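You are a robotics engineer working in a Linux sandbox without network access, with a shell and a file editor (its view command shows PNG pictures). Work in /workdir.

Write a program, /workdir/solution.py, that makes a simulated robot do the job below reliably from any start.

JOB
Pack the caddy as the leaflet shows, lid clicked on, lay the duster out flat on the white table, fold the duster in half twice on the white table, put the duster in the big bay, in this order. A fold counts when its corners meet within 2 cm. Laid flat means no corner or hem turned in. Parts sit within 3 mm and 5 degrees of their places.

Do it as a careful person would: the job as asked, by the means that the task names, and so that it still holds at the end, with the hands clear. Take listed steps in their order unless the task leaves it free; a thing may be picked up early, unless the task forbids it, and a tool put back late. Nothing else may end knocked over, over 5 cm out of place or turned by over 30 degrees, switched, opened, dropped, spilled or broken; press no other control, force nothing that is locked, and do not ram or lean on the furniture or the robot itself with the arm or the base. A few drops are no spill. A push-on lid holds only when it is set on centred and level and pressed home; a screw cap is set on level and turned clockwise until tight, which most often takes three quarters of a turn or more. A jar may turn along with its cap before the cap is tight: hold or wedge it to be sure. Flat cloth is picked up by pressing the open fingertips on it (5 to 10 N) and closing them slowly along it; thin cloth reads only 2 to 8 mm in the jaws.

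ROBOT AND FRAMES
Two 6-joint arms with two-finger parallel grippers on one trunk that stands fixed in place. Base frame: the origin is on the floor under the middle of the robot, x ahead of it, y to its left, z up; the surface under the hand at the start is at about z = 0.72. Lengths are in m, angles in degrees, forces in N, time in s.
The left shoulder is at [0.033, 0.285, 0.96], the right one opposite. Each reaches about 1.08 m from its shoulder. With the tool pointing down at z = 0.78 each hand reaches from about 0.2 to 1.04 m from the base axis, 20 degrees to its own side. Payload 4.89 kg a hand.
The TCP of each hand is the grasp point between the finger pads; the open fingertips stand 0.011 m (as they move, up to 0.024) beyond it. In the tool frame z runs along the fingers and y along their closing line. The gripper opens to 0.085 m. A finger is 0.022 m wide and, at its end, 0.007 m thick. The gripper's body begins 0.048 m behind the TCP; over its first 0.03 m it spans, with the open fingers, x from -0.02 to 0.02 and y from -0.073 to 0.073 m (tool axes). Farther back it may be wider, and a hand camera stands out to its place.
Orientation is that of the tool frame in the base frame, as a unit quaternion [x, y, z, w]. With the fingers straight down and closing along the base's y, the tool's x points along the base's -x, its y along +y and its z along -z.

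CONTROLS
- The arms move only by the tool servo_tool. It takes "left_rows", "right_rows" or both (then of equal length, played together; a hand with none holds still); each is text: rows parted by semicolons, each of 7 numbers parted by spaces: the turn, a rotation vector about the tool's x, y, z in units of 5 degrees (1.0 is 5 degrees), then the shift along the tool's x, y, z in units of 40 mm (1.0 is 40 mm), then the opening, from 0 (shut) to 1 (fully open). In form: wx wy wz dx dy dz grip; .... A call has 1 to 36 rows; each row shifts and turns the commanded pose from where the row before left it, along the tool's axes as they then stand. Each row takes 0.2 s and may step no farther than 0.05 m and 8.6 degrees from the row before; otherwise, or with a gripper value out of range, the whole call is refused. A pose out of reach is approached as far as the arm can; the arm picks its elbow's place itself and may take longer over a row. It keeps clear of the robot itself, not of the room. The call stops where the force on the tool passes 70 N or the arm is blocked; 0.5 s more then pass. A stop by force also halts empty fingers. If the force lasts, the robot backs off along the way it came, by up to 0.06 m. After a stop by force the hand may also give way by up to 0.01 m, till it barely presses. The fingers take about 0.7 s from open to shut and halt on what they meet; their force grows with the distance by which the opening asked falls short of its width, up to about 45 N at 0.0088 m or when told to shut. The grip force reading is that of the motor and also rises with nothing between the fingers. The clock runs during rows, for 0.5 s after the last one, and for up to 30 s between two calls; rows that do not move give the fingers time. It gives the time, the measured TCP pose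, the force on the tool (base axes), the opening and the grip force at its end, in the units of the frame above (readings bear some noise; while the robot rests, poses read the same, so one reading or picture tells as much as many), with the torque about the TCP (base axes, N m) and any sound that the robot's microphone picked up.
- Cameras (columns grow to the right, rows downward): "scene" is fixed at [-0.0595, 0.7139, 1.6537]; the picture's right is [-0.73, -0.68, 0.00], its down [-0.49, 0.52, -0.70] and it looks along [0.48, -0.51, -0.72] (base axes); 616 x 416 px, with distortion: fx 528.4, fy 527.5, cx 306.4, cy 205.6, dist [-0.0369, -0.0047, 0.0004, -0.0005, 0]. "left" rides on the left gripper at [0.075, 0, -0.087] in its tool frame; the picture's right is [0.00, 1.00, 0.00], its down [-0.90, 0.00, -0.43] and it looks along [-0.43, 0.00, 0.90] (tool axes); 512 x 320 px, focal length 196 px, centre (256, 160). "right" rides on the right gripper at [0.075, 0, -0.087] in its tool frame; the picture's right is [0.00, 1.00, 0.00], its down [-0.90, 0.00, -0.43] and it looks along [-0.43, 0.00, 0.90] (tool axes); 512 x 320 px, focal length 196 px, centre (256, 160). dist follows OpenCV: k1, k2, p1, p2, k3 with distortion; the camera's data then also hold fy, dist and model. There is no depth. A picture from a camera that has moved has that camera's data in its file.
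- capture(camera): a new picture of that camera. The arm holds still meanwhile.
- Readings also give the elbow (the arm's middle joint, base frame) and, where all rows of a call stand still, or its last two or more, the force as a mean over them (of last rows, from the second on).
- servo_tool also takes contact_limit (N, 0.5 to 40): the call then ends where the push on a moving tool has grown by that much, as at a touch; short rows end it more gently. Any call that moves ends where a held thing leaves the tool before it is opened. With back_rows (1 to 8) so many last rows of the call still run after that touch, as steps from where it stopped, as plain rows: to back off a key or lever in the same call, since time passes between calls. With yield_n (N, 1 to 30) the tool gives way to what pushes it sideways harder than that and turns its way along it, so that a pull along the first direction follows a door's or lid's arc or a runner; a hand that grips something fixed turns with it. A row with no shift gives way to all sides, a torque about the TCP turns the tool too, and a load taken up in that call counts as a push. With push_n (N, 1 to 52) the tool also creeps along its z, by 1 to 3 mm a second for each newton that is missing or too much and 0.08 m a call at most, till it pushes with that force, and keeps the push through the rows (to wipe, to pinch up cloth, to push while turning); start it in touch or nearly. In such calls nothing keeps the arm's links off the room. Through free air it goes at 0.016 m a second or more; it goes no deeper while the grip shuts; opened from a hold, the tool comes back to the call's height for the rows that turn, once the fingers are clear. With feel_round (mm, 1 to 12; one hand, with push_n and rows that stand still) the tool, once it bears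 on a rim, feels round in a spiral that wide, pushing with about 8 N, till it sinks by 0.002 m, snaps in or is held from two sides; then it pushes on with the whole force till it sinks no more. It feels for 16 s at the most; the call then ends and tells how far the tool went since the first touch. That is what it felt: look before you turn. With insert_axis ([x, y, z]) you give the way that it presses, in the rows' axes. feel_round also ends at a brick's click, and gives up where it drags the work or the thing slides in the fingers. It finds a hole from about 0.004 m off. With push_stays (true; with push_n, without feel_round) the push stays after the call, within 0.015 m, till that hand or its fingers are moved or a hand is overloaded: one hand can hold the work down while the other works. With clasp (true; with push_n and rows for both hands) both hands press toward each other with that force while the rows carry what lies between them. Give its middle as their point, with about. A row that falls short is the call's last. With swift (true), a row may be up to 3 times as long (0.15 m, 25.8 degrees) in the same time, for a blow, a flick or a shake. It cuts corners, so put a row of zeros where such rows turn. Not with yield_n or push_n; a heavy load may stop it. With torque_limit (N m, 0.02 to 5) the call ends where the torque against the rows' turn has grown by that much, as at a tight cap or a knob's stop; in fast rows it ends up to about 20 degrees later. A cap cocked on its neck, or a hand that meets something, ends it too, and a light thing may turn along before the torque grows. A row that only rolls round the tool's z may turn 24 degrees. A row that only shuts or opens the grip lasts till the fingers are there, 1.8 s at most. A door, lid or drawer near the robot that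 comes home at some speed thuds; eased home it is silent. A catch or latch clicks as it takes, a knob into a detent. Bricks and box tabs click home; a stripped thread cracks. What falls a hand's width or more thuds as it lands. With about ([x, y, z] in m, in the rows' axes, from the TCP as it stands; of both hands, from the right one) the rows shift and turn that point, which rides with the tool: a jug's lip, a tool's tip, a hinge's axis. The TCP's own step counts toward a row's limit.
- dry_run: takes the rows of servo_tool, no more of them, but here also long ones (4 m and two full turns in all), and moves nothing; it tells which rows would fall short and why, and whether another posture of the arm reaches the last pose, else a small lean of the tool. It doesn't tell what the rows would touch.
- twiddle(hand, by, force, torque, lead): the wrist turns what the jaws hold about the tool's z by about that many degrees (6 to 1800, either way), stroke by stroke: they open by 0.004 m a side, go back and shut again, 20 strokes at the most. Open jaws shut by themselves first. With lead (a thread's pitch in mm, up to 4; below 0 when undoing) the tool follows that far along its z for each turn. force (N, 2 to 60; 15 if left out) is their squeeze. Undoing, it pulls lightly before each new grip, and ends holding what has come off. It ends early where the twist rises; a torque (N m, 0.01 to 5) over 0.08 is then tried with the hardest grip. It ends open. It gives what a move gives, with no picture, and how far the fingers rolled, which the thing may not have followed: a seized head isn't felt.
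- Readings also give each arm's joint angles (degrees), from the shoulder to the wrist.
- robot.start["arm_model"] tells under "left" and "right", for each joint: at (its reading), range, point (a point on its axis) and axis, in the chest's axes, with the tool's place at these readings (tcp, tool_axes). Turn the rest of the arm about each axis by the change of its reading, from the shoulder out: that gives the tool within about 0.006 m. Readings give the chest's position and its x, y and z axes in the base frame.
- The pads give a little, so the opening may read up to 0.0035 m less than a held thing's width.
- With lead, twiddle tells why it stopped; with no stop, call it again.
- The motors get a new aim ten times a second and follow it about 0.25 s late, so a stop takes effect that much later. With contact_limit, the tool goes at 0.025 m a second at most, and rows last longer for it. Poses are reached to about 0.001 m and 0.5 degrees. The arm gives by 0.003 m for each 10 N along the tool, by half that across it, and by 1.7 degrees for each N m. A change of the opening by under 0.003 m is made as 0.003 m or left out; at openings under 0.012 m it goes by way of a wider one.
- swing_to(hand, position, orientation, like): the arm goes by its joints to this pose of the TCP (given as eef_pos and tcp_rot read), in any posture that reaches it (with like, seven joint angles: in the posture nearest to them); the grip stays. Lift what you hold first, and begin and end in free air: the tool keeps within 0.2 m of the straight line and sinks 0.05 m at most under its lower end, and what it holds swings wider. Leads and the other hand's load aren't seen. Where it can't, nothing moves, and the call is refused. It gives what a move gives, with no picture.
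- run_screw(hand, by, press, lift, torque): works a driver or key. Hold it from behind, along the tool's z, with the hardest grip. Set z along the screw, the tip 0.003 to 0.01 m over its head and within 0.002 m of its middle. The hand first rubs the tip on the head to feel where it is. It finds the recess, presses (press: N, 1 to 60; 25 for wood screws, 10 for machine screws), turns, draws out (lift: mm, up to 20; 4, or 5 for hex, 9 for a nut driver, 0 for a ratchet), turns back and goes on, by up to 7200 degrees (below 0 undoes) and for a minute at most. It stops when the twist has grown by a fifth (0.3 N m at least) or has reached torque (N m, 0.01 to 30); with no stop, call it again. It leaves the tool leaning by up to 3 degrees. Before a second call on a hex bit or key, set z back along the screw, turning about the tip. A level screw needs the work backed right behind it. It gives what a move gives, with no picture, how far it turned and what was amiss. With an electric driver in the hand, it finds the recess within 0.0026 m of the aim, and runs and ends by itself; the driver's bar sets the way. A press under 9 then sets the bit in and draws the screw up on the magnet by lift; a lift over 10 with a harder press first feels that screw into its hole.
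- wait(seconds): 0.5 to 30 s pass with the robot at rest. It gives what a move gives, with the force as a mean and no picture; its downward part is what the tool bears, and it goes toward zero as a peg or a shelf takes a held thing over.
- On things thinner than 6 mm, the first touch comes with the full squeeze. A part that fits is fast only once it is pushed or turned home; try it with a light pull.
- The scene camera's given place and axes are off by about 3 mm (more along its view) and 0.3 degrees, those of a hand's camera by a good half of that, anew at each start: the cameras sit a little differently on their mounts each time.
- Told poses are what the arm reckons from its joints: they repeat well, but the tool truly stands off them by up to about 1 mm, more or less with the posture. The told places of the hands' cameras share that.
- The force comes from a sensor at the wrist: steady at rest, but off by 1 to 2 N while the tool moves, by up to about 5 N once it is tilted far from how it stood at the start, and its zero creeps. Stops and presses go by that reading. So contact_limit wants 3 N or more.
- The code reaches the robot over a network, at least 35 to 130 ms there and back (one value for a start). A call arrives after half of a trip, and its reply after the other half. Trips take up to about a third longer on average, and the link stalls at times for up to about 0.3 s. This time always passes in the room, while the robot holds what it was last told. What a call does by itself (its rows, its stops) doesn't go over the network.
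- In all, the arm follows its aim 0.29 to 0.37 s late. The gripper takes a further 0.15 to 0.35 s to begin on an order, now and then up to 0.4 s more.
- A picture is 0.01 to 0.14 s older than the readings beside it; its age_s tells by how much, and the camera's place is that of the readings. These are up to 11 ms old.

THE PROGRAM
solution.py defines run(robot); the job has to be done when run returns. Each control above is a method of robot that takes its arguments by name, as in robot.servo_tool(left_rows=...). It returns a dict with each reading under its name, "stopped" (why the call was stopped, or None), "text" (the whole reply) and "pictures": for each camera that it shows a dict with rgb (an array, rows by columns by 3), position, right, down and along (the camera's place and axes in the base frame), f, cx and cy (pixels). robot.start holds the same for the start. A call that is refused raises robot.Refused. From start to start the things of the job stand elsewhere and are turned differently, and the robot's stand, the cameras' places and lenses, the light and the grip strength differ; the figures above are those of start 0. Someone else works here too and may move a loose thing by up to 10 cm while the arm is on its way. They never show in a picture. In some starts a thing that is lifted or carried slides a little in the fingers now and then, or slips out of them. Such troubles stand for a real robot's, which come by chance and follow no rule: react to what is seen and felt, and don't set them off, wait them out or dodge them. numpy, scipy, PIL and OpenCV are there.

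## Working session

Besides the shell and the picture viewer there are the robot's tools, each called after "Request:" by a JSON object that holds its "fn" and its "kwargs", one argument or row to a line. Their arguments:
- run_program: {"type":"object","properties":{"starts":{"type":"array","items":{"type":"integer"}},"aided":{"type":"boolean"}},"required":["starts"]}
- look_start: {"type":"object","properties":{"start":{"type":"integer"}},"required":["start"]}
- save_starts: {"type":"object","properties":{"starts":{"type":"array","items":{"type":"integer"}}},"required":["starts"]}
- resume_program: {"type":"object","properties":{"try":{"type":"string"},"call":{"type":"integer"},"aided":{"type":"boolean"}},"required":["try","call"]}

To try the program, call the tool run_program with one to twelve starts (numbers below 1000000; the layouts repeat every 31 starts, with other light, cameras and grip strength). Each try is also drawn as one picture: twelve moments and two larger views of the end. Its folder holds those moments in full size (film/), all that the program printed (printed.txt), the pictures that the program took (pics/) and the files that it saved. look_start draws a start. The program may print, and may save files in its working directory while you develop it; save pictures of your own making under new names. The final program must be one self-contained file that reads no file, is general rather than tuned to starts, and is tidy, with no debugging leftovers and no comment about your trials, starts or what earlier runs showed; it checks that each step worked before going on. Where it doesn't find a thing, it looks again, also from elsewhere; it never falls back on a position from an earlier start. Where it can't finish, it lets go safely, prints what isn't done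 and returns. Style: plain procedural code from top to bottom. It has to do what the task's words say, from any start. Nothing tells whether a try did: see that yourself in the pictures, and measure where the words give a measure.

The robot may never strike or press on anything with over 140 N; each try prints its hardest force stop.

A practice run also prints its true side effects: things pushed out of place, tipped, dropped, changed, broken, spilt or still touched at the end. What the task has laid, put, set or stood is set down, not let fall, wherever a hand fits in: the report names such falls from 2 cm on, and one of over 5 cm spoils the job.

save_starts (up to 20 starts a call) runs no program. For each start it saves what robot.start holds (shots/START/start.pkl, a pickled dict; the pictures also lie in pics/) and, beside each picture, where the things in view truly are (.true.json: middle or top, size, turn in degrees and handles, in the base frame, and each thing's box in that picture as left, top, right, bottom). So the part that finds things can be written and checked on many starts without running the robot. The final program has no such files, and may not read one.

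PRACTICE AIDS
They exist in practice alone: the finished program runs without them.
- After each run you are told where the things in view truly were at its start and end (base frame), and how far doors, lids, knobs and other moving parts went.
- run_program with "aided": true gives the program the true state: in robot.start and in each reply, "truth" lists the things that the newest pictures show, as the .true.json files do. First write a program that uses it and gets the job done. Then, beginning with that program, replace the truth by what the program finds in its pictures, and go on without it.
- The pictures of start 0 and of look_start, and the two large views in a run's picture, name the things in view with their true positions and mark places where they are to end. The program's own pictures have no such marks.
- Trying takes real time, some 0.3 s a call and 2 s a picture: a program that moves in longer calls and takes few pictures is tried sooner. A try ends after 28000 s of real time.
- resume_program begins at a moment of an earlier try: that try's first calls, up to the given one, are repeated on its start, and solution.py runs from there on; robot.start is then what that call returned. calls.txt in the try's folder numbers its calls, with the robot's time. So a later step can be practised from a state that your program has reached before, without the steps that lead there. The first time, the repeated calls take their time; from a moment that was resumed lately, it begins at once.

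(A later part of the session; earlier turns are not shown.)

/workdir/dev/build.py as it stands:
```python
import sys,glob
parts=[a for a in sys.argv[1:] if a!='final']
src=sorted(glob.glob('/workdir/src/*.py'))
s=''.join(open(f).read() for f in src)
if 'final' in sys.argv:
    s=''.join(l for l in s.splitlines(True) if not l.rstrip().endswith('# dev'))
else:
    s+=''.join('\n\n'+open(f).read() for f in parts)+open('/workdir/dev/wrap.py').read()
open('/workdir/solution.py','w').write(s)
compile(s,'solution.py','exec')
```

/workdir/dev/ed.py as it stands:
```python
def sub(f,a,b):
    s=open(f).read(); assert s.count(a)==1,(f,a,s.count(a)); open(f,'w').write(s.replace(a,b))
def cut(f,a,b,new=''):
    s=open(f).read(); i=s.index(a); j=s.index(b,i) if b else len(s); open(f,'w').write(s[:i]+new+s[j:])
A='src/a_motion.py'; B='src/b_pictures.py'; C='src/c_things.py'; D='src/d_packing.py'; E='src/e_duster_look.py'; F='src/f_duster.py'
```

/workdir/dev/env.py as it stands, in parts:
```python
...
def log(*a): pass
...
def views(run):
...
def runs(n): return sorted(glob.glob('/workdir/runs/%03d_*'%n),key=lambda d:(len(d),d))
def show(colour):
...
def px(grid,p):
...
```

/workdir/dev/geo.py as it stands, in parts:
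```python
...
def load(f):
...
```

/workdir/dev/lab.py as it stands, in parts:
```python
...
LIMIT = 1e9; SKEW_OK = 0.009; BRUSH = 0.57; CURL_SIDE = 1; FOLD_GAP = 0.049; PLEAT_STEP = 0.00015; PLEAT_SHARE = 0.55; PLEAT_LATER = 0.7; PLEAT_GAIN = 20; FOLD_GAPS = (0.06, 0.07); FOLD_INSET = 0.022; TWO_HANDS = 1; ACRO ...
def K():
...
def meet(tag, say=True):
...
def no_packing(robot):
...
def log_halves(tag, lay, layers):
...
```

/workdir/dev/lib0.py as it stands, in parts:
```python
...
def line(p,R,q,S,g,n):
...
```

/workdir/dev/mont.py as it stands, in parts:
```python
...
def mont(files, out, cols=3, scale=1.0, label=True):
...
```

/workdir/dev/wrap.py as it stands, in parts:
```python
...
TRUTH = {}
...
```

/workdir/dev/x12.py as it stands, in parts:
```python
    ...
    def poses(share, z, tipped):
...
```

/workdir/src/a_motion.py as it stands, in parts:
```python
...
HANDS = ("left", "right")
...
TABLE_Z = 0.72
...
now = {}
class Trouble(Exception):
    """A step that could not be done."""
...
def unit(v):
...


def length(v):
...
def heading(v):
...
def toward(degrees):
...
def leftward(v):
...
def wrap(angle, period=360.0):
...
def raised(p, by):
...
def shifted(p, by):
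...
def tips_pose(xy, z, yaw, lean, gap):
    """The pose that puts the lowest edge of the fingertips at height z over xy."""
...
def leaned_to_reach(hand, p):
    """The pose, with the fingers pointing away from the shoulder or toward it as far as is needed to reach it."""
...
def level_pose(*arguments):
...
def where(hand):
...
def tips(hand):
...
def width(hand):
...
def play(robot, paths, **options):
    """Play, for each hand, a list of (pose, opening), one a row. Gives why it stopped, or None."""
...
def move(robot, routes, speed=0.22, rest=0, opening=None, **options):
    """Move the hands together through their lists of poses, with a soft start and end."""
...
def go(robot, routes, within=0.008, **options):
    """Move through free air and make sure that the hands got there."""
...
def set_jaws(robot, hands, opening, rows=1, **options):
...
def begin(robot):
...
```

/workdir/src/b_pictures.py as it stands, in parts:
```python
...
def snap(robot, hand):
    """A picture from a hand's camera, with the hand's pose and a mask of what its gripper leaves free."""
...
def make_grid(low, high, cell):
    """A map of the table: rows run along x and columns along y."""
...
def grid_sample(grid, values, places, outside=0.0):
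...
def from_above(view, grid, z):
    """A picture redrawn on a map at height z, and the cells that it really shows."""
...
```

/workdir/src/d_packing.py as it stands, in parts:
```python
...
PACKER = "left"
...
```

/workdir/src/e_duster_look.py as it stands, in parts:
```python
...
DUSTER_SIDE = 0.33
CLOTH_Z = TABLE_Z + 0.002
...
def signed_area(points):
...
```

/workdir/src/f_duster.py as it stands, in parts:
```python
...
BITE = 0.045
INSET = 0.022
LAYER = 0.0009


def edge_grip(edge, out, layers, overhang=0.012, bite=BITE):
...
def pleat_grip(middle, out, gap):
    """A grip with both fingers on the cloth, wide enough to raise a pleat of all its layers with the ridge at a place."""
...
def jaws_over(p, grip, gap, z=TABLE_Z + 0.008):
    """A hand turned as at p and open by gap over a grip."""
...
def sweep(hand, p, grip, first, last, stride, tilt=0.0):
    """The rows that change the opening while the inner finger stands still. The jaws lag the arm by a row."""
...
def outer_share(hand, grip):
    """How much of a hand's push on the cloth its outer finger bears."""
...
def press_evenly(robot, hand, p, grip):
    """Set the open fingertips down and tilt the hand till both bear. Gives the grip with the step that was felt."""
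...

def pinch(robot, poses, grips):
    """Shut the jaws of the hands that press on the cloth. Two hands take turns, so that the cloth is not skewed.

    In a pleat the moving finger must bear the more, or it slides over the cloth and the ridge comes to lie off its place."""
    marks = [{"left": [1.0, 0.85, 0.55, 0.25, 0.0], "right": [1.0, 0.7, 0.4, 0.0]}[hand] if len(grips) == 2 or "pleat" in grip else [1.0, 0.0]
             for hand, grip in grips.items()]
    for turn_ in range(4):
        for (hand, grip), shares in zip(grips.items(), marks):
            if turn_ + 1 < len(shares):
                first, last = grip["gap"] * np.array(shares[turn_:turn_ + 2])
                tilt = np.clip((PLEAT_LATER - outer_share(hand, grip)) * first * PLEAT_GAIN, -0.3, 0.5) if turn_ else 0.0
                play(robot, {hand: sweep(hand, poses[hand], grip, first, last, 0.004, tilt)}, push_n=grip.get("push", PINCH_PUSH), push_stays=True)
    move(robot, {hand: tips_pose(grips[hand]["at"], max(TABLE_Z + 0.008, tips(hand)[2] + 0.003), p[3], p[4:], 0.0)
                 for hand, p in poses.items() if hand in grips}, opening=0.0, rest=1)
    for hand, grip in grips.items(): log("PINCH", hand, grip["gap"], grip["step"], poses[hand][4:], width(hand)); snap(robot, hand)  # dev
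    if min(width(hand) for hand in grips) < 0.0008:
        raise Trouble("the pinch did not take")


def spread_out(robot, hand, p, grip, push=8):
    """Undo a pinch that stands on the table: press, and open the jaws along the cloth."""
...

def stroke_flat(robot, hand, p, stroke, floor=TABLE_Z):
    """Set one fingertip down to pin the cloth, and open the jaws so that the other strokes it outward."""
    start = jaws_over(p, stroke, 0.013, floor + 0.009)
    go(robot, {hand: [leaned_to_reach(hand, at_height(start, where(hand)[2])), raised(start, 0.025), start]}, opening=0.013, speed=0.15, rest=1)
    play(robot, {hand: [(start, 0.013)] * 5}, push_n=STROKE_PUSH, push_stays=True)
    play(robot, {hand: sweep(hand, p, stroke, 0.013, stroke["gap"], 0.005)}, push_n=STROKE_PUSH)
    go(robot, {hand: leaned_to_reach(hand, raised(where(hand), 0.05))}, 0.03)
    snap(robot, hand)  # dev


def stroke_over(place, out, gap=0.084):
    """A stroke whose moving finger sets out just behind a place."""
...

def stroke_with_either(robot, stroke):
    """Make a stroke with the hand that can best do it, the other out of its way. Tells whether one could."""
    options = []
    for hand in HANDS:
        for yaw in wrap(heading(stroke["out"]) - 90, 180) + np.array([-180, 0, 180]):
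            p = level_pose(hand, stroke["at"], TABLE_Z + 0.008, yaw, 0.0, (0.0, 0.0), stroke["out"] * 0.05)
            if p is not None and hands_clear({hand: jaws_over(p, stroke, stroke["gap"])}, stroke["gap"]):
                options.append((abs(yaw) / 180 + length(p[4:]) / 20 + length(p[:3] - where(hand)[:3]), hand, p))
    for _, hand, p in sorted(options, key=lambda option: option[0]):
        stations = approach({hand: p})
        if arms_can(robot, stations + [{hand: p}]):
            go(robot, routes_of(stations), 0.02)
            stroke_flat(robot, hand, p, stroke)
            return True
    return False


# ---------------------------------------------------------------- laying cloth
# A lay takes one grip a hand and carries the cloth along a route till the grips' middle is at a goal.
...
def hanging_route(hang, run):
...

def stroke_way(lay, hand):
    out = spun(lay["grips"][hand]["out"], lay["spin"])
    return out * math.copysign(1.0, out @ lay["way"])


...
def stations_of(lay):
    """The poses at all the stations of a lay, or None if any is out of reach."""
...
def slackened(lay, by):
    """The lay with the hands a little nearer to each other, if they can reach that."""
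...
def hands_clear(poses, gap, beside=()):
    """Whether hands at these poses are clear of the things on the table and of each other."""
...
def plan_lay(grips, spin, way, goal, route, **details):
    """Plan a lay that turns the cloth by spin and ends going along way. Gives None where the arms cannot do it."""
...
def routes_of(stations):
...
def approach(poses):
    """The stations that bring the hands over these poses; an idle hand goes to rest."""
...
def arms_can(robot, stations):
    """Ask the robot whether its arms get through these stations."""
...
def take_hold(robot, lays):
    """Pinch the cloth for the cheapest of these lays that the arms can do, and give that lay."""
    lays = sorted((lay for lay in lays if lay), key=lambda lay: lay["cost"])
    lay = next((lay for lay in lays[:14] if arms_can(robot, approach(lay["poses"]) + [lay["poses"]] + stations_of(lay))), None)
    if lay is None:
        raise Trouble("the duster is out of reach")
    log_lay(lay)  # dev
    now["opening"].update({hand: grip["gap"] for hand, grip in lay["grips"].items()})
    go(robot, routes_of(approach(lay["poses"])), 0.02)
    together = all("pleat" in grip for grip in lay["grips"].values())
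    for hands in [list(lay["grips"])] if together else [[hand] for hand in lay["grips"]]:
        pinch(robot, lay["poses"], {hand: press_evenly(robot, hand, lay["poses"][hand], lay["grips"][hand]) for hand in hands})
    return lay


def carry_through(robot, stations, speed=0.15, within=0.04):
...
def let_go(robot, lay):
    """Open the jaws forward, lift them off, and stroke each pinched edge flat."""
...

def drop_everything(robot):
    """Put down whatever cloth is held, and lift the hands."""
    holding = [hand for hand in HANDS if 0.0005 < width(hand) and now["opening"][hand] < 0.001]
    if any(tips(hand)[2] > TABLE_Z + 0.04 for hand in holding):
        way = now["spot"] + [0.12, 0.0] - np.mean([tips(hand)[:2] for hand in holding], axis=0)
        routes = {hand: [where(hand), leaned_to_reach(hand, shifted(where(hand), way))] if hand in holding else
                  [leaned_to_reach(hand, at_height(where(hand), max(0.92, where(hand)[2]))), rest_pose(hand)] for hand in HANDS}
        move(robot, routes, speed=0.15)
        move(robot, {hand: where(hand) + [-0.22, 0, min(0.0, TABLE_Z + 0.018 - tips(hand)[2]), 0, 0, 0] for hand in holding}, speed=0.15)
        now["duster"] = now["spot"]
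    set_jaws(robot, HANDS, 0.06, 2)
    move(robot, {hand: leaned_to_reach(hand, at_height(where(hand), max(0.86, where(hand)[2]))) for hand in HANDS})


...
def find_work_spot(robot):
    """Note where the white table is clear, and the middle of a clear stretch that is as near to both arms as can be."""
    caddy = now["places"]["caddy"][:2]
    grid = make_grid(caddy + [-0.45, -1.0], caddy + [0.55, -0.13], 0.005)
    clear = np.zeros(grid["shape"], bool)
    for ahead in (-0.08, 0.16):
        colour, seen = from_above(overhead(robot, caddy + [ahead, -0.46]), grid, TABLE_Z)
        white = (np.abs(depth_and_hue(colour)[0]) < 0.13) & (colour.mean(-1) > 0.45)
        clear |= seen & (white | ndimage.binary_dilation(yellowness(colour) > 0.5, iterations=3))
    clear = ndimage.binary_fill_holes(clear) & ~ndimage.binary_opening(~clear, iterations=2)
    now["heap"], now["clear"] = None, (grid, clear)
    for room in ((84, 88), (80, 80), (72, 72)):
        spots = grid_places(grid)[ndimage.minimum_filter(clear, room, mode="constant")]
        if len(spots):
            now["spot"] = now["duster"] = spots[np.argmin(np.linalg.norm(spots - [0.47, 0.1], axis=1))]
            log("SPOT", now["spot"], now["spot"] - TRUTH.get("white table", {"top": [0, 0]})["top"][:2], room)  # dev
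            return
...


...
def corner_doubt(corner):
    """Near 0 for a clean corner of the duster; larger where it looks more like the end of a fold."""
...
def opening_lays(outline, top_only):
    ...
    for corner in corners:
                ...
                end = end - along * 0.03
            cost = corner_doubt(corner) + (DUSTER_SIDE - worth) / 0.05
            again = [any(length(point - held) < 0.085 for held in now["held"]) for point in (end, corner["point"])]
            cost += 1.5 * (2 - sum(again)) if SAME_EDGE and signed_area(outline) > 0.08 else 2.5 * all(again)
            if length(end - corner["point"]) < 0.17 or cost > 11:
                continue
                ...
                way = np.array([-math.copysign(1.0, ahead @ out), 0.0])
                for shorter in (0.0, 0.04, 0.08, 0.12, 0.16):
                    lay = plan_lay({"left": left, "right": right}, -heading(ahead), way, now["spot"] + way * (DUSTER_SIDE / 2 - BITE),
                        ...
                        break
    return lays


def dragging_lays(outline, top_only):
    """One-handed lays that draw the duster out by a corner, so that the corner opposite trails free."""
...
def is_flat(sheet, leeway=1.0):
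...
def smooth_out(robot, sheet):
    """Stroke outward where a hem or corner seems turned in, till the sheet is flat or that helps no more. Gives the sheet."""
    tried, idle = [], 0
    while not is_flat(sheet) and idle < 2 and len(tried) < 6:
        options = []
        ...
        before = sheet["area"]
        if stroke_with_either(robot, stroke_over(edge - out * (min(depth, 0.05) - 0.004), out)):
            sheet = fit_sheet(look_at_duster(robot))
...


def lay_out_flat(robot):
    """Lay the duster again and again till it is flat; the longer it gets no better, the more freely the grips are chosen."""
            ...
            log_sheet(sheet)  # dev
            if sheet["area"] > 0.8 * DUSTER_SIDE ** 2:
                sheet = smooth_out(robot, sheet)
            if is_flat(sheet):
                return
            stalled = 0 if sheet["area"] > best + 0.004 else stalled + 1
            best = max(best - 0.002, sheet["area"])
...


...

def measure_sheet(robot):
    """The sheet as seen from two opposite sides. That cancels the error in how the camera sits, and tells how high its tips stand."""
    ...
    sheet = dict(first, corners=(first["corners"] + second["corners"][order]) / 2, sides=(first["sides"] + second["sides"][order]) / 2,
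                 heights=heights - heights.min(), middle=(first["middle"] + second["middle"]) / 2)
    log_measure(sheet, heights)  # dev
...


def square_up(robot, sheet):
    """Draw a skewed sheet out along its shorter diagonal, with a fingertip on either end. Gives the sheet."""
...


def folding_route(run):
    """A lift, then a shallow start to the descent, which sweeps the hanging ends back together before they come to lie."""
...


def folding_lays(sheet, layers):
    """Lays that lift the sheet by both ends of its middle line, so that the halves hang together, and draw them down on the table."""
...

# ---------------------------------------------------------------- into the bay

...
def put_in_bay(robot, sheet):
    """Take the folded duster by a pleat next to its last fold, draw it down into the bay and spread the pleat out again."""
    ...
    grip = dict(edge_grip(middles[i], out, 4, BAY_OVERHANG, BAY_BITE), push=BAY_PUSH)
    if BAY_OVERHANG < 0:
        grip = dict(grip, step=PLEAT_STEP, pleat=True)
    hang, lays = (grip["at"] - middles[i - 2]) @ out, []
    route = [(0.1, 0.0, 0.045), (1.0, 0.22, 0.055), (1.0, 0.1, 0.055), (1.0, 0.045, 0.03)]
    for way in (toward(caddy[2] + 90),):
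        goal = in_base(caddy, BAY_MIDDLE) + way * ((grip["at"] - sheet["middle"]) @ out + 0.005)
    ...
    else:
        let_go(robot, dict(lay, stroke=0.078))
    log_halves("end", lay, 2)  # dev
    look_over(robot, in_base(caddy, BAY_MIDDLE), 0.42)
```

```bash
cd /workdir/dev; cat > t.py <<'E'
from env import *
import re
rows=[]
for n in (47,49,56):
  for r in runs(n):
    V=pickle.load(open(r+'/views.pkl','rb'))
    L=open(r+'/log.txt').read().split('\n')
    edge=[v['truth']['white table']['top'][0]-0.304 for v in V if 'white table' in v['truth']][0]
    area=0;cur=None
    for l in L:
        w=l.split()
        if not w: continue
        if w[0]=='SHEET':
            area=float(w[1])
            if cur: cur.append(area)
        elif w[0]=='LAY':
            lay=V[int(w[1])].get('lay')
            if cur: rows.append(cur)
            cur=None
            if lay and lay.get('whole') and area>0.7:
                hang=lay['goal'][0]-lay['way'][0]*lay['route'][3][1]
                cur=[int(lay['way'][0]),round(hang-edge,2),area]
    if cur: rows.append(cur)
for way in (1,-1):
    print(way,' '.join('[%.2f %d>%d..%d]'%(c[1],c[2]*100,c[3]*100,c[-1]*100) for c in sorted(rows) if c[0]==way and len(c)>3))
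E
python3 t.py; cd ..; grep -h -B1 "left the tool" runs/04[7-9]*/log.txt runs/056*/log.txt | grep "^#" | grep -v pack | awk '{print $3}' | sort | uniq -c
```

```text
1 [-0.12 97>98..98] [-0.11 72>79..79] [-0.11 73>68..68] [-0.11 82>99..99] [-0.11 85>91..97] [-0.11 88>88..96] [-0.11 88>85..86] [-0.11 89>77..77] [-0.11 94>97..97] [-0.11 94>98..98] [-0.11 97>97..97] [-0.11 97>96..97] [-0.11 98>87..99] [-0.11 99>86..99] [-0.04 84>74..74] [-0.04 86>88..88] [-0.04 88>84..84] [-0.03 74>76..76] [-0.03 80>84..84] [-0.03 84>74..74] [0.01 73>96..96] [0.01 96>97..97]
-1 [0.41 77>82..82] [0.41 82>75..75] [0.45 74>87..87] [0.45 74>74..74] [0.45 80>86..86] [0.45 81>90..90] [0.45 83>86..86] [0.45 84>78..78] [0.45 86>83..83] [0.45 86>90..90] [0.45 86>84..84] [0.45 87>99..99] [0.45 87>98..98] [0.45 87>98..98] [0.45 88>89..89] [0.45 89>74..74] [0.45 90>84..84] [0.45 90>86..86] [0.45 98>89..89] [0.45 98>87..87] [0.49 79>90..90] [0.49 90>98..98] [0.52 96>98..99] [0.53 84>95..96] [0.53 87>87..90] [0.53 90>97..97] [0.53 91>92..91] [0.53 97>96..96] [0.53 98>97..98] [0.65 97>88..96]
      6 carry<aim<put_in
      2 carry_through<hang_and_lay
      3 pinch<take_hold<fold_in_half
      8 pinch<take_hold<lay_out_flat
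     85 stroke_flat<let_go
     15 stroke_flat<let_go<fold_in_half
     74 stroke_flat<let_go<hang_and_lay
      2 stroke_flat<let_go<put_in_bay
     46 stroke_flat<stroke_with_either
     10 stroke_flat<stroke_with_either<fold_in_half
     21 stroke_flat<stroke_with_either<smooth_out
```

```bash
cd /workdir/dev; cat vc.py; cat mont.py | head -20
```

```text
from env import *
# cloth views of a run: vc.py run [scale] [starts...]
n=int(sys.argv[1]); sc=float(sys.argv[2]) if len(sys.argv)>2 else 0.4
rows=[]
for d in runs(n):
    if len(sys.argv)>3 and d.split('start')[1] not in sys.argv[3:]: continue
    ims=[]; V=views(d)
    for i,v in enumerate(V):
        if 'duster' not in v['truth'] or 'look_at_duster' not in v['who']: continue
        if i+1<len(V) and 'look_at_duster' in V[i+1]['who'] and V[i+1]['call']-v['call']<=3 and 'lay' not in v: continue
        t=v['truth']['duster']; c=np.array(t['centre'][:2]); g=make_grid(c-[0.21,0.23],c+[0.21,0.23],0.001)
        im=show(from_above(v,g,CLOTH_Z)[0])
        for k in t['own_corners']: cv2.circle(im,px(g,k),6,(0,0,255) if k[2]<0.7235 else (255,0,255),2)
        if 'lay' in v:
            for h,gr in v['lay']['grips'].items(): cv2.line(im,px(g,gr['at']),px(g,gr['at']+gr['out']*gr['gap']),(255,0,0) if h=='left' else (0,120,0),4)
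            cv2.putText(im,'%s'%heading(v['lay']['way']).__round__(),(2,410),0,0.9,(0,0,0),2)
        cv2.putText(im,'%s.%d %.2f'%(d.split('start')[1],i,t['lies_open']),(2,24),0,0.9,(0,0,0),2)
        ims.append(im)
    if ims: rows.append(ims)
w=min(int(3.3/sc),max(map(len,rows))); rows=[r[k:k+w] for r in rows for k in range(0,len(r),w)]
mont([r[i] if i<len(r) else np.zeros_like(rows[0][0]) for r in rows for i in range(w)],'/workdir/view/a.png',w,sc)
import sys, cv2, numpy as np
def mont(files, out, cols=3, scale=1.0, label=True):
    ims=[]
    for f in files:
        im=cv2.imread(f) if isinstance(f,str) else f
        if scale!=1: im=cv2.resize(im,None,fx=scale,fy=scale,interpolation=cv2.INTER_CUBIC if scale>1 else cv2.INTER_AREA)
        im=im.copy()
        if label and isinstance(f,str): cv2.putText(im,'/'.join(f.split('/')[-3:]).replace('/pics','')[-34:],(3,14),0,0.5,(0,255,0),1)
        ims.append(im)
    h=max(i.shape[0] for i in ims); w=max(i.shape[1] for i in ims)
    rows=(len(ims)+cols-1)//cols
    M=np.zeros((rows*h,cols*w,3),np.uint8)
    for k,i in enumerate(ims):
        M[k//cols*h:k//cols*h+i.shape[0],k%cols*w:k%cols*w+i.shape[1]]=i
    cv2.imwrite(out,M)
if __name__=='__main__':
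    mont(sys.argv[4:],sys.argv[1],int(sys.argv[2]),float(sys.argv[3]))
```

```bash
cd /workdir/dev; cat > vl.py <<'E'
from env import *
# before/after of each lay in the flat stage: vl.py run scale starts...
n=int(sys.argv[1]); sc=float(sys.argv[2]); rows=[]
for d in runs(n):
    if len(sys.argv)>3 and d.split('start')[1] not in sys.argv[3:]: continue
    ims=[]; V=views(d); after=False
    for i,v in enumerate(V):
        if 'duster' not in v['truth'] or 'look_at_duster' not in v['who']: continue
        if i+1<len(V) and 'look_at_duster' in V[i+1]['who'] and V[i+1]['call']-v['call']<=3 and 'lay' not in v: continue
        t=v['truth']['duster']
        if 'measure_sheet' in v['who']: last=True
        else: last=False
        if 'lay' not in v and not last: continue
        c=np.array(t['centre'][:2]); g=make_grid(c-[0.21,0.23],c+[0.21,0.23],0.001)
        im=show(from_above(v,g,CLOTH_Z)[0])
        for k in t['own_corners']: cv2.circle(im,px(g,k),6,(0,0,255) if k[2]<0.7235 else (255,0,255),2)
        if 'lay' in v:
            for h,gr in v['lay']['grips'].items(): cv2.line(im,px(g,gr['at']),px(g,gr['at']+gr['out']*gr['gap']),(255,0,0) if h=='left' else (0,120,0),4)
            cv2.putText(im,'%s'%heading(v['lay']['way']).__round__(),(2,410),0,0.9,(0,0,0),2)
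        cv2.putText(im,'%s.%d %.2f'%(d.split('start')[1],i,t['lies_open']),(2,24),0,0.9,(0,0,0),2)
        ims.append(im)
        if last: break
    if ims: rows.append(ims)
w=min(int(3.3/sc),max(map(len,rows))); rows=[r[k:k+w] for r in rows for k in range(0,len(r),w)]
mont([r[i] if i<len(r) else np.zeros_like(rows[0][0]) for r in rows for i in range(w)],'/workdir/view/a.png',w,sc)
E
python3 vl.py 56 0.42 285 286 287 288 289
```

```text
(no output)
```

View /workdir/view/a.png

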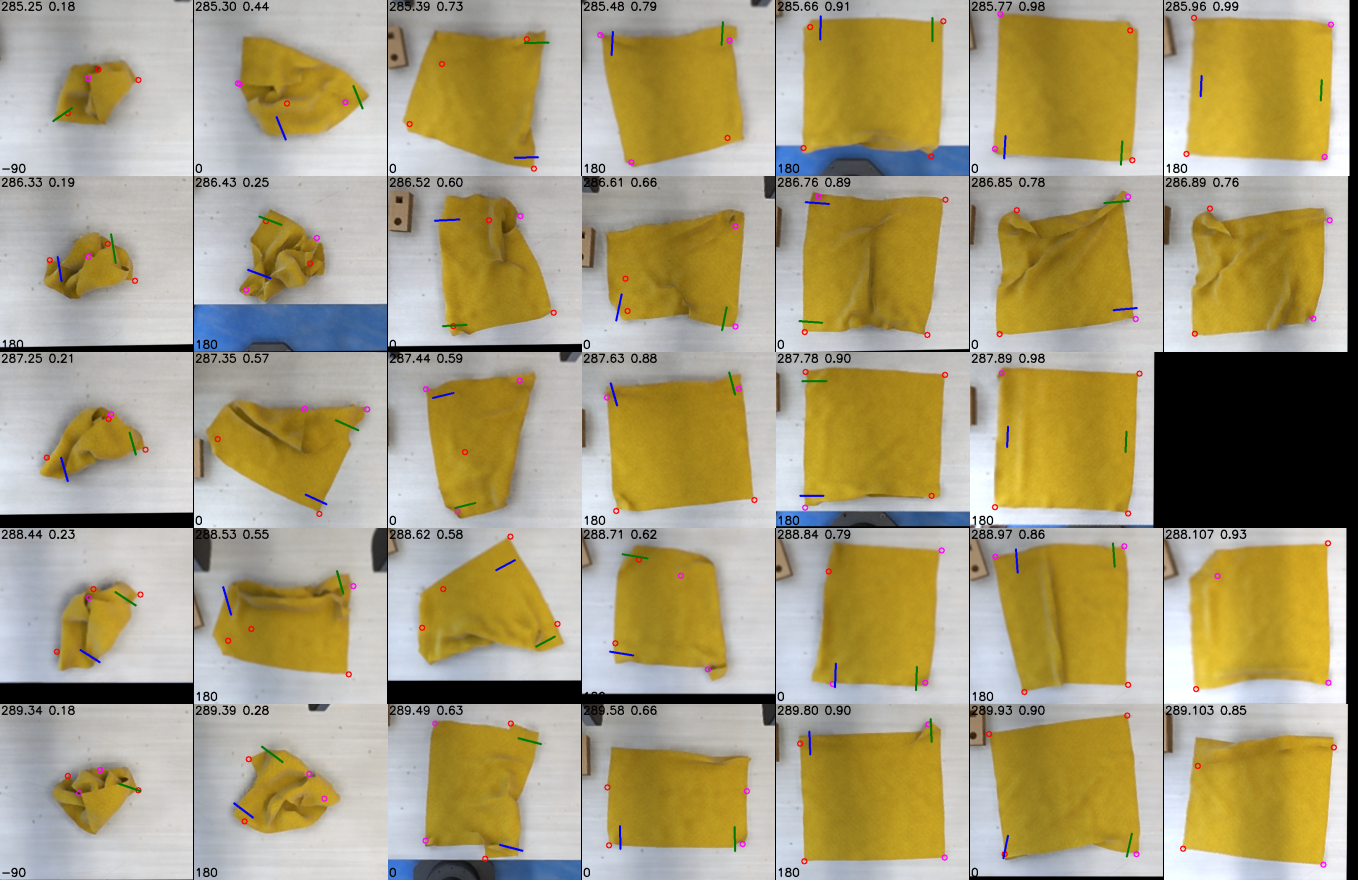

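```bash
cd /workdir; for s in 281 283 284 287 290; do grep -A3 -m1 "^SHEET2" runs/056_start$s/log.txt | cut -c1-330; done
```

```text
SHEET2 0.9776 [0.3304, 0.3266, 0.3249, 0.3252] [0.0029, 0.0016, 0.0016, 0.0111] h [-18.0, -15.0, -17.0, 2.0] true [1.0, 10.0, 4.0, 15.0] [[-1.0, -5.0], [0.0, -2.0], [7.0, 3.0], [7.0, -11.0]]
MEET flat [320, 324, 331, 332, 451, 473] z[1, 15, 4, 10] 0.99 0.735
#247 dry every row is in reach
LAY 60 [0.08, 0.28, 0.0032] cost -4.0988 way [-1.0, 0.0] spin 1.8859 [0.6028, 0.0185, 0.752, 88.1141, 0.0, 0.0] [0.5947, -0.2633, 0.752, 88.1141, 0.0, 0.0]
SHEET2 0.9624 [0.3213, 0.3194, 0.33, 0.3276] [0.0028, 0.0013, 0.0064, 0.0123] h [-2.0, 5.0, -5.0, 14.0] true [1.0, 14.0, 1.0, 17.0] [[4.0, 10.0], [1.0, 5.0], [5.0, 4.0], [-6.0, -10.0]]
MEET flat [317, 319, 324, 326, 445, 463] z[1, 14, 1, 17] 0.96 0.737
#326 dry every row is in reach
LAY 84 [0.08, 0.28, 0.0097] cost -3.0437 way [-1.0, 0.0] spin -0.8159 [0.7459, 0.0788, 0.752, -89.1841, 0.0, 0.0] [0.7483, -0.2028, 0.752, -89.1841, 0.0, 0.0]
SHEET2 0.9702 [0.3285, 0.3244, 0.3199, 0.3277] [0.0089, 0.0023, 0.0056, 0.0007] h [7.0, -5.0, 15.0, 1.0] true [10.0, 1.0, 20.0, 8.0] [[2.0, 1.0], [-8.0, -4.0], [-10.0, 13.0], [-0.0, 9.0]]
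MEET flat [315, 324, 326, 333, 446, 471] z[8, 20, 1, 10] 0.99 0.74
#253 dry every row is in reach
LAY 64 [0.08, 0.28, 0.0197] cost -1.3148 way [-1.0, 0.0] spin -3.3061 [0.6844, -0.0562, 0.752, -86.6939, 0.0, 0.0] [0.7054, -0.3356, 0.752, -86.6939, 0.0, 0.0]
SHEET2 0.9728 [0.3235, 0.3266, 0.3301, 0.3246] [0.0098, 0.0025, 0.0106, 0.0015] h [3.0, 6.0, 10.0, 1.0] true [2.0, 1.0, 5.0, 1.0] [[-8.0, 9.0], [2.0, -2.0], [-14.0, -1.0], [-3.0, 1.0]]
MEET flat [317, 319, 328, 334, 450, 468] z[1, 2, 1, 5] 0.98 0.734
#379 dry every row is in reach
LAY 89 [0.08, 0.28, 0.0029] cost -4.1471 way [-1.0, 0.0] spin 2.6294 [0.6938, 0.0916, 0.752, 87.3706, 0.0, 0.0] [0.682, -0.1898, 0.752, 87.3706, 0.0, 0.0]
SHEET2 0.9699 [0.3243, 0.3275, 0.3231, 0.3268] [0.0092, 0.0021, 0.0071, 0.0013] h [6.0, 9.0, 21.0, 7.0] true [3.0, 1.0, 21.0, 1.0] [[2.0, 1.0], [5.0, -1.0], [-1.0, -5.0], [-3.0, 6.0]]
MEET flat [324, 326, 327, 332, 455, 470] z[1, 21, 1, 3] 0.99 0.741
#253 dry every row is in reach
LAY 62 [0.08, 0.28, 0.0028] cost -2.6864 way [-1.0, 0.0] spin 90.8868 [0.7197, -0.1508, 0.752, -0.8868, 0.0, 0.0] [0.44, -0.1485, 0.752, -0.8868, 0.0, 0.0]
```

```bash
cd /workdir; cp src/f_duster.py dev/f_056.py
python3 - <<'E'
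import sys; sys.path.insert(0,'dev')
from ed import *
cut(F,'def pinch(robot','def stroke_flat','''def in_turns(robot, poses, grips, marks):
    """Take the jaws of the hands that press on the cloth through these shares of their gaps, by turns, so that it is not skewed.

    In a pleat the moving finger must bear the more, or it slides over the cloth and the ridge comes to lie off its place."""
    for turn_ in range(max(map(len, marks)) - 1):
        for (hand, grip), shares in zip(grips.items(), marks):
            if turn_ + 1 < len(shares):
                first, last = grip["gap"] * np.array(shares[turn_:turn_ + 2])
                tilt = np.clip((PLEAT_LATER - outer_share(hand, grip)) * first * PLEAT_GAIN, -0.3, 0.5) if turn_ else 0.0
                play(robot, {hand: sweep(hand, poses[hand], grip, first, last, 0.004, tilt)}, push_n=grip.get("push", PINCH_PUSH), push_stays=True)


def pinch(robot, poses, grips):
    """Shut the jaws of the hands that press on the cloth; on a pleat the last of the way with the push taken off."""
    in_turns(robot, poses, grips, PLEAT_TURNS if len(grips) == 2 else [(1.0, 0.0)])
    move(robot, {hand: tips_pose(grips[hand]["at"], max(TABLE_Z + 0.008, tips(hand)[2] + 0.003), p[3], p[4:], 0.0)
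                 for hand, p in poses.items() if hand in grips}, rest=1)
    set_jaws(robot, grips, 0.0)
    for hand, grip in grips.items(): log("PINCH", hand, grip["gap"], grip["step"], poses[hand][4:], width(hand)); snap(robot, hand)  # dev
    if min(width(hand) for hand in grips) < 0.0008:
        raise Trouble("the pinch did not take")


def undo_pleat(robot, lay):
    """Press a pleat that both hands have just raised on the table again, and open the jaws along the cloth."""
    for hand, grip in lay["grips"].items():
        play(robot, {hand: [(where(hand), 0.0)] * 6}, push_n=grip["push"], push_stays=True)
    in_turns(robot, lay["poses"], lay["grips"], [(0.0, 0.25, 0.6, 0.85, 1.04), (0.0, 0.42, 0.75, 1.04)])
    go(robot, {hand: leaned_to_reach(hand, raised(where(hand), 0.06)) for hand in HANDS}, 0.03)


''')
sub(F,'LAYER = 0.0009\n','LAYER = 0.0009\nPLEAT_TURNS = [(1.0, 0.8, 0.55, 0.32, 0.2), (1.0, 0.68, 0.43, 0.2)]\n')
cut(F,'def stroke_with_either','# ---------------------------------------------------------------- laying cloth','''def uncurl(robot, hand, p, grip):
    """Raise a low pleat behind a tip that curls up, and draw it out again: that bends the crease back."""
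    grip = press_evenly(robot, hand, p, grip)
    in_turns(robot, {hand: p}, {hand: grip}, [(1.0, 0.5, 1.15)])
    go(robot, {hand: leaned_to_reach(hand, raised(where(hand), 0.05))}, 0.03)
    snap(robot, hand)  # dev


def with_either_hand(robot, work, grip):
    """Do work at a grip with the hand that can best do it, the other out of its way. Tells whether one could."""
    options = []
    for hand in HANDS:
        for yaw in wrap(heading(grip["out"]) - 90, 180) + np.array([-180, 0, 180]):
            p = level_pose(hand, grip["at"], TABLE_Z + 0.008, yaw, 0.0, (0.0, 0.0), grip["out"] * 0.05)
            if p is not None and hands_clear({hand: jaws_over(p, grip, grip["gap"])}, grip["gap"]):
                options.append((abs(yaw) / 180 + length(p[4:]) / 20 + length(p[:3] - where(hand)[:3]), hand, p))
    for _, hand, p in sorted(options, key=lambda option: option[0]):
        stations = approach({hand: p})
        if arms_can(robot, stations + [{hand: p}]):
            go(robot, routes_of(stations), 0.02)
            work(robot, hand, p, grip)
            return True
    return False


''')
sub(F,'stroke_with_either(robot, stroke_over(','with_either_hand(robot, stroke_flat, stroke_over(')
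sub(F,'def stroke_way(','''def combing_route(hang, goal, low):
    """Down beside the table's near edge and up over it, which combs out whatever is turned under."""
    run = goal[0] - now["edge"] + 0.045
    return hanging_route(hang, run)[:4] + [(1.0, run, low), (1.0, run - 0.09, low), (1.0, 0.05, 0.035)]


def stroke_way(''')
sub(F,'''    for hands in [list(lay["grips"])] if together else [[hand] for hand in lay["grips"]]:''','''    for hands in [list(lay["grips"])] if together else [[hand] for hand in lay["grips"]]:''')
sub(F,'def drop_everything','''def tip_over(robot, lay):
    """Open the jaws forward and lay the pleat that stands in them down with the rear fingers."""
    ends = {hand: where(hand) for hand in lay["grips"]}
    places = {hand: {"at": tips(hand)[:2], "out": stroke_way(lay, hand), "step": 0.0} for hand in ends}
    for hand in ends: snap(robot, hand)  # dev
    play(robot, {hand: sweep(hand, p, places[hand], 0.0, 0.04, 0.008) for hand, p in ends.items()})
    arc = [(0.0, 0.014), (0.011, 0.013), (0.02, 0.006), (0.024, -0.003)]
    go(robot, {hand: [raised(shifted(where(hand), places[hand]["out"] * ahead), up) for ahead, up in arc] for hand in ends}, 0.02, speed=0.04, rest=1)
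    go(robot, {hand: leaned_to_reach(hand, raised(where(hand), 0.06)) for hand in ends}, 0.03)
    for hand in ends: snap(robot, hand)  # dev


def drop_everything''')
sub(F,'''            log("SPOT", now["spot"],''','''            line = now["spot"] - np.outer(np.arange(0.0, 0.5, 0.002), [1.0, 0.0])
            now["edge"] = np.median([line[np.argmax(grid_sample(grid, clear, line + [0.0, aside]) < 0.5), 0] for aside in (-0.15, 0.0, 0.15)])
            log("SPOT", now["edge"] - TRUTH.get("white table", {"top": [0, 0]})["top"][0] + 0.304, now["spot"],''')
cut(F,'''            again = [any(length(point - held)''','''            if length(end - corner["point"]) < 0.17''')
cut(F,'''                for shorter in (0.0, 0.04, 0.08, 0.12, 0.16):''','''    return lays


def dragging_lays''','''                goal = now["spot"] + way * (DUSTER_SIDE / 2 - BITE)
                routes = [(combing_route(0.3, goal, 0.11), -COMB_WORTH * (signed_area(outline) / DUSTER_SIDE ** 2))] if way[0] > 0 else []
                for route, dearer in routes + [(hanging_route(0.3, 0.44 - shorter), shorter / 0.1) for shorter in (0.0, 0.04, 0.08, 0.12, 0.16)]:
                    lay = plan_lay({"left": left, "right": right}, -heading(ahead), way, goal, route, whole=whole)
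                    if lay:
                        lays.append(dict(lay, cost=lay["cost"] / 3 + cost + dearer))
                        lays[-1]["note"] = (corner_doubt(corner), worth, top_only, dearer)  # dev
                        if dearer >= 0:
                            break
''')
sub(F,'''            cost = corner_doubt(corner) + (DUSTER_SIDE - worth) / 0.05
''','''            again = sum(any(length(point - held) < 0.085 for held in now["held"]) for point in (end, corner["point"]))
            cost = corner_doubt(corner) + (DUSTER_SIDE - worth) / 0.05 + (0.0, 0.5, 2.5)[again]
''')
sub(F,'''    while not is_flat(sheet) and idle < 2 and len(tried) < 6:''','''    while not is_flat(sheet, 1.6) and idle < 1 + (sheet["area"] > 0.93 * DUSTER_SIDE ** 2) and len(tried) < 6:''')
sub(F,'''            if sheet["area"] > 0.8 * DUSTER_SIDE ** 2:
                sheet = smooth_out(robot, sheet)
            if is_flat(sheet):
                return
''','''            if sheet["area"] > 0.84 * DUSTER_SIDE ** 2:
                sheet = smooth_out(robot, sheet)
            if is_flat(sheet, 1.6):
                sheet = square_up(robot, settle_tips(robot))
                if is_flat(sheet):
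                    return sheet
''')
sub(F,'''                 heights=heights - heights.min(),''','''                 tips=(first["tips"] + second["tips"][order]) / 2, heights=heights - heights.min(),''')
sub(F,'def square_up','''def settle_tips(robot):
    """Uncurl the tips that stand up or fall short. Gives the sheet."""
    sheet = measure_sheet(robot)
    for _ in range(2):
        curled = np.flatnonzero((sheet["heights"] > 0.008) | (sheet["corner gaps"] > 0.009))
        if not len(curled):
            break
        for i in curled:
            out = unit(sheet["corners"][i] - sheet["middle"])
            tip = sheet["tips"][i] + out * 0.25 * sheet["heights"][i]
            tip, out, inside = uncurl_variant(sheet, i, tip, out)  # dev
            with_either_hand(robot, uncurl, pleat_grip(tip - out * (inside + 0.025), out, 0.05))
            log_uncurl(tip)  # dev
        sheet = measure_sheet(robot)
    return sheet


def square_up''')
cut(F,'def folding_route','# ---------------------------------------------------------------- into the bay','''def folding_lays(sheet, layers, gap):
    """Lays that lift the sheet by both ends of its middle line, so that the halves hang together, and draw them down on the table."""
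    corners, lays, hang = sheet["corners"], [], (DUSTER_SIDE - gap) / 2 + 0.008
    middles = (corners + np.roll(corners, -1, axis=0)) / 2
    for i in np.flatnonzero(sheet["sides"] > sheet["sides"].max() - 0.05):
        line, hem = unit(middles[i] - middles[i - 2]), unit(corners[i - 3] - corners[i] + corners[i - 2] - corners[i - 1])
        places = {"left": middles[i] - line * FOLD_INSET, "right": middles[i - 2] + line * FOLD_INSET}
        ahead = hem * math.copysign(1.0, -leftward(line) @ hem)
        grips = {hand: dict(pleat_grip(places[hand], ahead, gap), push=FOLD_PUSH) for hand in sorted(HANDS, key=lambda hand: -places[hand] @ now["spine"])}
        curled = sheet["heights"][(corners - sheet["middle"]) @ ahead < 0].max() * (layers == 1)
        for shift in (0.08, 0.04, 0.0):
            centre = now["spot"] + [-shift, shift * (layers - 1)]
            goals = [centre + way * (DUSTER_SIDE / 4 - gap / 2) for way in (toward(0), toward(180))]
            for way, goal, route, dearer in ((toward(0), goals[0], combing_route(hang, goals[0], 0.05), 0.0), (toward(180), goals[1], hanging_route(hang, 0.24), 5.0)):
                lay = plan_lay(grips, -heading(ahead), way, goal, route, centre=centre)
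                if lay:
                    lays.append(dict(lay, cost=lay["cost"] + curled / 0.01 - shift / 0.08 + dearer))
                    lays[-1]["note"] = (shift, dearer, curled)  # dev
    return lays


def fold_in_half(robot, sheet, layers):
    """Fold the sheet and give it as it then lies."""
    for gap in FOLD_GAPS[layers - 1]:
        lay = take_hold(robot, folding_lays(sheet, layers, gap))
        log_halves("pinch", lay, layers)  # dev
        if all(0.0013 * layers < width(hand) < 0.0065 for hand in HANDS) or gap == FOLD_GAPS[layers - 1][-1]:
            break
        undo_pleat(robot, lay)
        log_halves("undone", lay, layers)  # dev
        sheet = measure_sheet(robot)
    lay = slackened(lay, 0.002)
    carry_through(robot, stations_of(lay)[:4])
    log_halves("hang", lay, layers)  # dev
    carry_through(robot, stations_of(lay)[4:], 0.1, 0.008)
    log_halves("land", lay, layers)  # dev
    tip_over(robot, lay)
    log_halves("end", lay, layers)  # dev
    now["spine"], now["duster"] = lay["way"], lay["centre"]
    return measure_sheet(robot)


''')
sub(F,'''    if BAY_OVERHANG < 0:
        grip = dict(grip, step=PLEAT_STEP, pleat=True)
''','')
sub(F,'''    if BAY_OVERHANG < 0:
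        spread_out(robot, PACKER, where(PACKER), {"at": tips(PACKER)[:2], "out": lay["way"], "gap": grip["gap"], "step": 0.0})
    else:
        let_go(robot, dict(lay, stroke=0.078))
''','''    let_go(robot, dict(lay, stroke=0.078))
''')
E
cat >> dev/lab.py <<'E'
COMB_WORTH = 3.0; FOLD_GAPS = ((0.07, 0.072), (0.07, 0.082, 0.066))
RNG = np.random.default_rng(1)
def uncurl_variant(sheet, i, tip, out):
    kind = int(RNG.integers(3)); inside = (0.012, 0.021, 0.016)[kind]
    if kind == 2:
        c = sheet['corners']; hems = sorted([unit(c[i] - c[i - 1]), unit(c[i] - c[i - 3])], key=lambda h: -abs(h[0]))
        out, tip = hems[0], tip - hems[1] * 0.016
    now['uncurl'] = (kind, K(), sheet['middle'])
    return tip, out, inside
def log_uncurl(tip):
    kind, k0, mid = now['uncurl']; i = int(np.argmin(np.linalg.norm(k0[:, :2] - tip, axis=1))); k = K(); o = unit(k0[i, :2] - mid)
    log('UNCURL', kind, i, 'z', round(k0[i, 2] * 1000 - 720), round(k[i, 2] * 1000 - 720), 'out', round((k - k0)[i, :2] @ o * 1000), 'aside', round((k - k0)[i, :2] @ leftward(o) * 1000), 'aim', round((tip - k0[i, :2]) @ o * 1000), 'top', TRUTH['duster']['top_z'])
E
cat > dev/x4.py <<'E'
def run(robot):
    global ROUNDS, LIMIT, RNG, FOLD_GAPS
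    begin(robot)
    seed = int(robot.start['pictures']['scene']['rgb'].astype(int).sum()); RNG = np.random.default_rng(seed)
    ROUNDS = 20; LIMIT = 430
    FOLD_GAPS = ((float(RNG.choice([0.049, 0.07])), 0.072), FOLD_GAPS[1])
    log('PARAMS', FOLD_GAPS[0][0])
    no_packing(robot)
    find_work_spot(robot)
    while True:
        try: sheet = lay_out_flat(robot)
        except Trouble as t: log('TROUBLE', t); return
        meet('flat', False)
        try:
            sheet = fold_in_half(robot, sheet, 1); meet('fold1', False)
            sheet = fold_in_half(robot, sheet, 2); meet('fold2', False)
            k = K()
            if now['clock'] > 330 or np.linalg.norm(k[:, None] - k, axis=2).max() < 0.03: break
        except Trouble as t:
            log('TROUBLE', t); drop_everything(robot)
            if now['clock'] > 400: return
    put_in_bay(robot, sheet); meet('bay')
E
sed -i 's/if tag in (.land., .end.): out = lay\[.way.\]/if tag in ("land", "end"): out = lay["way"]/' dev/lab.py
sed -i "s/    elif w\[0\]=='IRON'/    elif w[0]=='UNCURL': o.append('u%s:%s>%s'%(w[1],w[4],w[5]))\n    elif w[0]=='IRON'/" dev/sm
python3 dev/build.py dev/lab.py dev/x4.py; cat dev/chain.py; grep -n "def grid_sample" -A6 src/b_pictures.py
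```

```text
from env import *
import env, time
rng=np.random.default_rng(0)
def sheet_of(c):
    c=np.array(c); c=c if signed_area(c)>0 else c[::-1]
    return {'heights':np.zeros(4),'corners':c,'middle':c.mean(0),'sides':np.linalg.norm(np.roll(c,-1,0)-c,axis=1)}
def box(c,a,b): return sheet_of(c+np.array([[-1,-1],[1,-1],[1,1],[-1,1]])*[a,b]+rng.normal(0,.002,(4,2)))
def txt(l): return 'spin %4.0f %s cost %4.1f leans %s'%(l['spin'],l.get('note',[0,0])[:2],l['cost'],[int(length(p[4:])) for p in list(l['poses'].values())+list(lay_poses(l).values())])
class X(Exception): pass
def take_hold(r,lays): raise X([l for l in lays if l])
env.take_hold=take_hold
for tx,ty,hx,hy in ((.517,-.06,.01,.1),(.617,-.06,.03,.1),(.667,-.01,.02,.03),(.717,-.06,-.04,.12),(.767,-.01,-.01,.08),(.767,.14,-.08,.06),(.817,-.06,0,.04),(.817,-.01,0,.04),(.817,.14,.05,.04),(.867,.04,.01,.1),(.867,.04,.01,.04)):
    caddy=np.array([tx-.109,ty+.27,0.]); now['packed']=list(PARTS); now['places']={}; note_caddy(caddy); now['feet']={n:PARTS[n]['rest'] for n in PARTS}; now['places']['holder']=np.array([tx+hx,ty+hy,10.])
    grid=make_grid([tx-.304,ty-.595],[tx+.304,ty+.14],0.005); P=grid_places(grid); now['clear']=(grid,~((abs(P[...,0]-tx-hx)<.05)&(abs(P[...,1]-ty-hy)<.03)))
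    spot=np.array([max(.47,tx-.304+.21),ty+hy-.03-.22]); now['spot']=spot; t0=time.time()
    s=box(spot,.165,.165); out='%.3f %.2f '%(tx,ty)
    for n in (1,2):
        L=folding_lays(s,n)
        if not L: out+=' NO FOLD'; break
        l=min(L,key=lambda l:l['cost']); out+=' | (%d) '%len(L)+txt(l); s=box(l['centre'],.0825,.165/n); now['spine']=l['way']
    else:
        try: env.put_in_bay(None,s)
        except X as e: L=e.args[0]; out+=' | (%d) '%len(L)+(txt(min(L,key=lambda l:l['cost'])) if L else '')
    print(out,'%.1fs'%(time.time()-t0))
79:def grid_sample(grid, values, places, outside=0.0):
80-    cells = (np.asarray(places, float)[..., :2] - grid["low"]) / grid["cell"]
81-    return ndimage.map_coordinates(values.astype(np.float32), np.moveaxis(np.atleast_2d(cells), -1, 0),
82-                                   order=1, cval=outside)
83-
84-
85-def with_height(places, z):
```

```bash
cd /workdir; python3 - <<'E'
import sys; sys.path.insert(0,'dev')
from ed import *
sub(F,'''{hand: tips_pose(grips[hand]["at"], max(TABLE_Z + 0.008, tips(hand)[2] + 0.003)''','''{hand: tips_pose(tips(hand), max(TABLE_Z + 0.008, tips(hand)[2] + 0.003)''')
sub('dev/chain.py',"L=folding_lays(s,n)","now['edge']=tx-.304; now['spine']=np.array([n-1.,0]); L=folding_lays(s,n,0.07)")
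E
python3 dev/build.py dev/lab.py dev/x4.py; cd dev; python3 chain.py
```

```text
0.517 -0.06  | (18) spin    0 (0.08, 0.0) cost  0.0 leans [0, 0, 0, 0] | (6) spin   90 (0.08, 0.0) cost  3.2 leans [10, 10, 10, 10] | (1) spin   90 [0, 0] cost  0.5 leans [0, 0] 0.6s
0.617 -0.06  | (18) spin    0 (0.08, 0.0) cost  0.0 leans [0, 0, 0, 0] | (6) spin   90 (0.08, 0.0) cost  3.2 leans [10, 10, 10, 10] | (1) spin   89 [0, 0] cost  0.5 leans [0, 0] 0.5s
0.667 -0.01  | (18) spin    0 (0.08, 0.0) cost  0.0 leans [0, 0, 0, 0] | (6) spin   90 (0.08, 0.0) cost  3.3 leans [10, 10, 10, 10] | (1) spin   89 [0, 0] cost  0.5 leans [0, 0] 0.5s
0.717 -0.06  | (18) spin    0 (0.08, 0.0) cost  0.0 leans [0, 0, 0, 0] | (6) spin   90 (0.08, 0.0) cost  3.2 leans [10, 10, 10, 10] | (1) spin   90 [0, 0] cost  0.5 leans [0, 0] 0.5s
0.767 -0.01  | (18) spin   -0 (0.08, 0.0) cost  0.0 leans [0, 0, 0, 0] | (6) spin   89 (0.08, 0.0) cost  3.2 leans [10, 10, 10, 10] | (1) spin   90 [0, 0] cost  0.5 leans [0, 0] 0.5s
0.767 0.14  | (18) spin    1 (0.08, 0.0) cost  0.0 leans [0, 0, 0, 0] | (12) spin   90 (0.08, 0.0) cost  3.2 leans [10, 10, 10, 10] | (1) spin   92 [0, 0] cost  0.5 leans [0, 0] 0.6s
0.817 -0.06  | (12) spin   -0 (0.08, 0.0) cost  0.0 leans [0, 0, 0, 0] | (6) spin   90 (0.08, 0.0) cost  3.3 leans [14, 10, 10, 10] | (1) spin   92 [0, 0] cost  0.5 leans [0, 0] 0.5s
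0.817 -0.01  | (12) spin    0 (0.08, 0.0) cost  0.0 leans [0, 0, 0, 0] | (6) spin   91 (0.08, 0.0) cost  2.8 leans [0, 10, 10, 10] | (1) spin   91 [0, 0] cost  0.5 leans [0, 0] 0.5s
0.817 0.14  | (18) spin   -0 (0.08, 0.0) cost  0.0 leans [0, 0, 0, 0] | (12) spin   91 (0.08, 0.0) cost  3.2 leans [10, 10, 10, 10] | (1) spin   89 [0, 0] cost  0.5 leans [0, 0] 0.6s
0.867 0.04  | (18) spin   -0 (0.08, 0.0) cost  0.0 leans [0, 0, 0, 0] | (6) spin   90 (0.08, 0.0) cost  2.9 leans [5, 10, 10, 10] | (1) spin   90 [0, 0] cost  0.5 leans [0, 0] 0.5s
0.867 0.04  | (12) spin    0 (0.08, 0.0) cost  0.0 leans [0, 0, 0, 0] | (6) spin   90 (0.08, 0.0) cost  2.9 leans [4, 10, 10, 10] | (1) spin   90 [0, 0] cost  0.5 leans [0, 0] 0.4s
```

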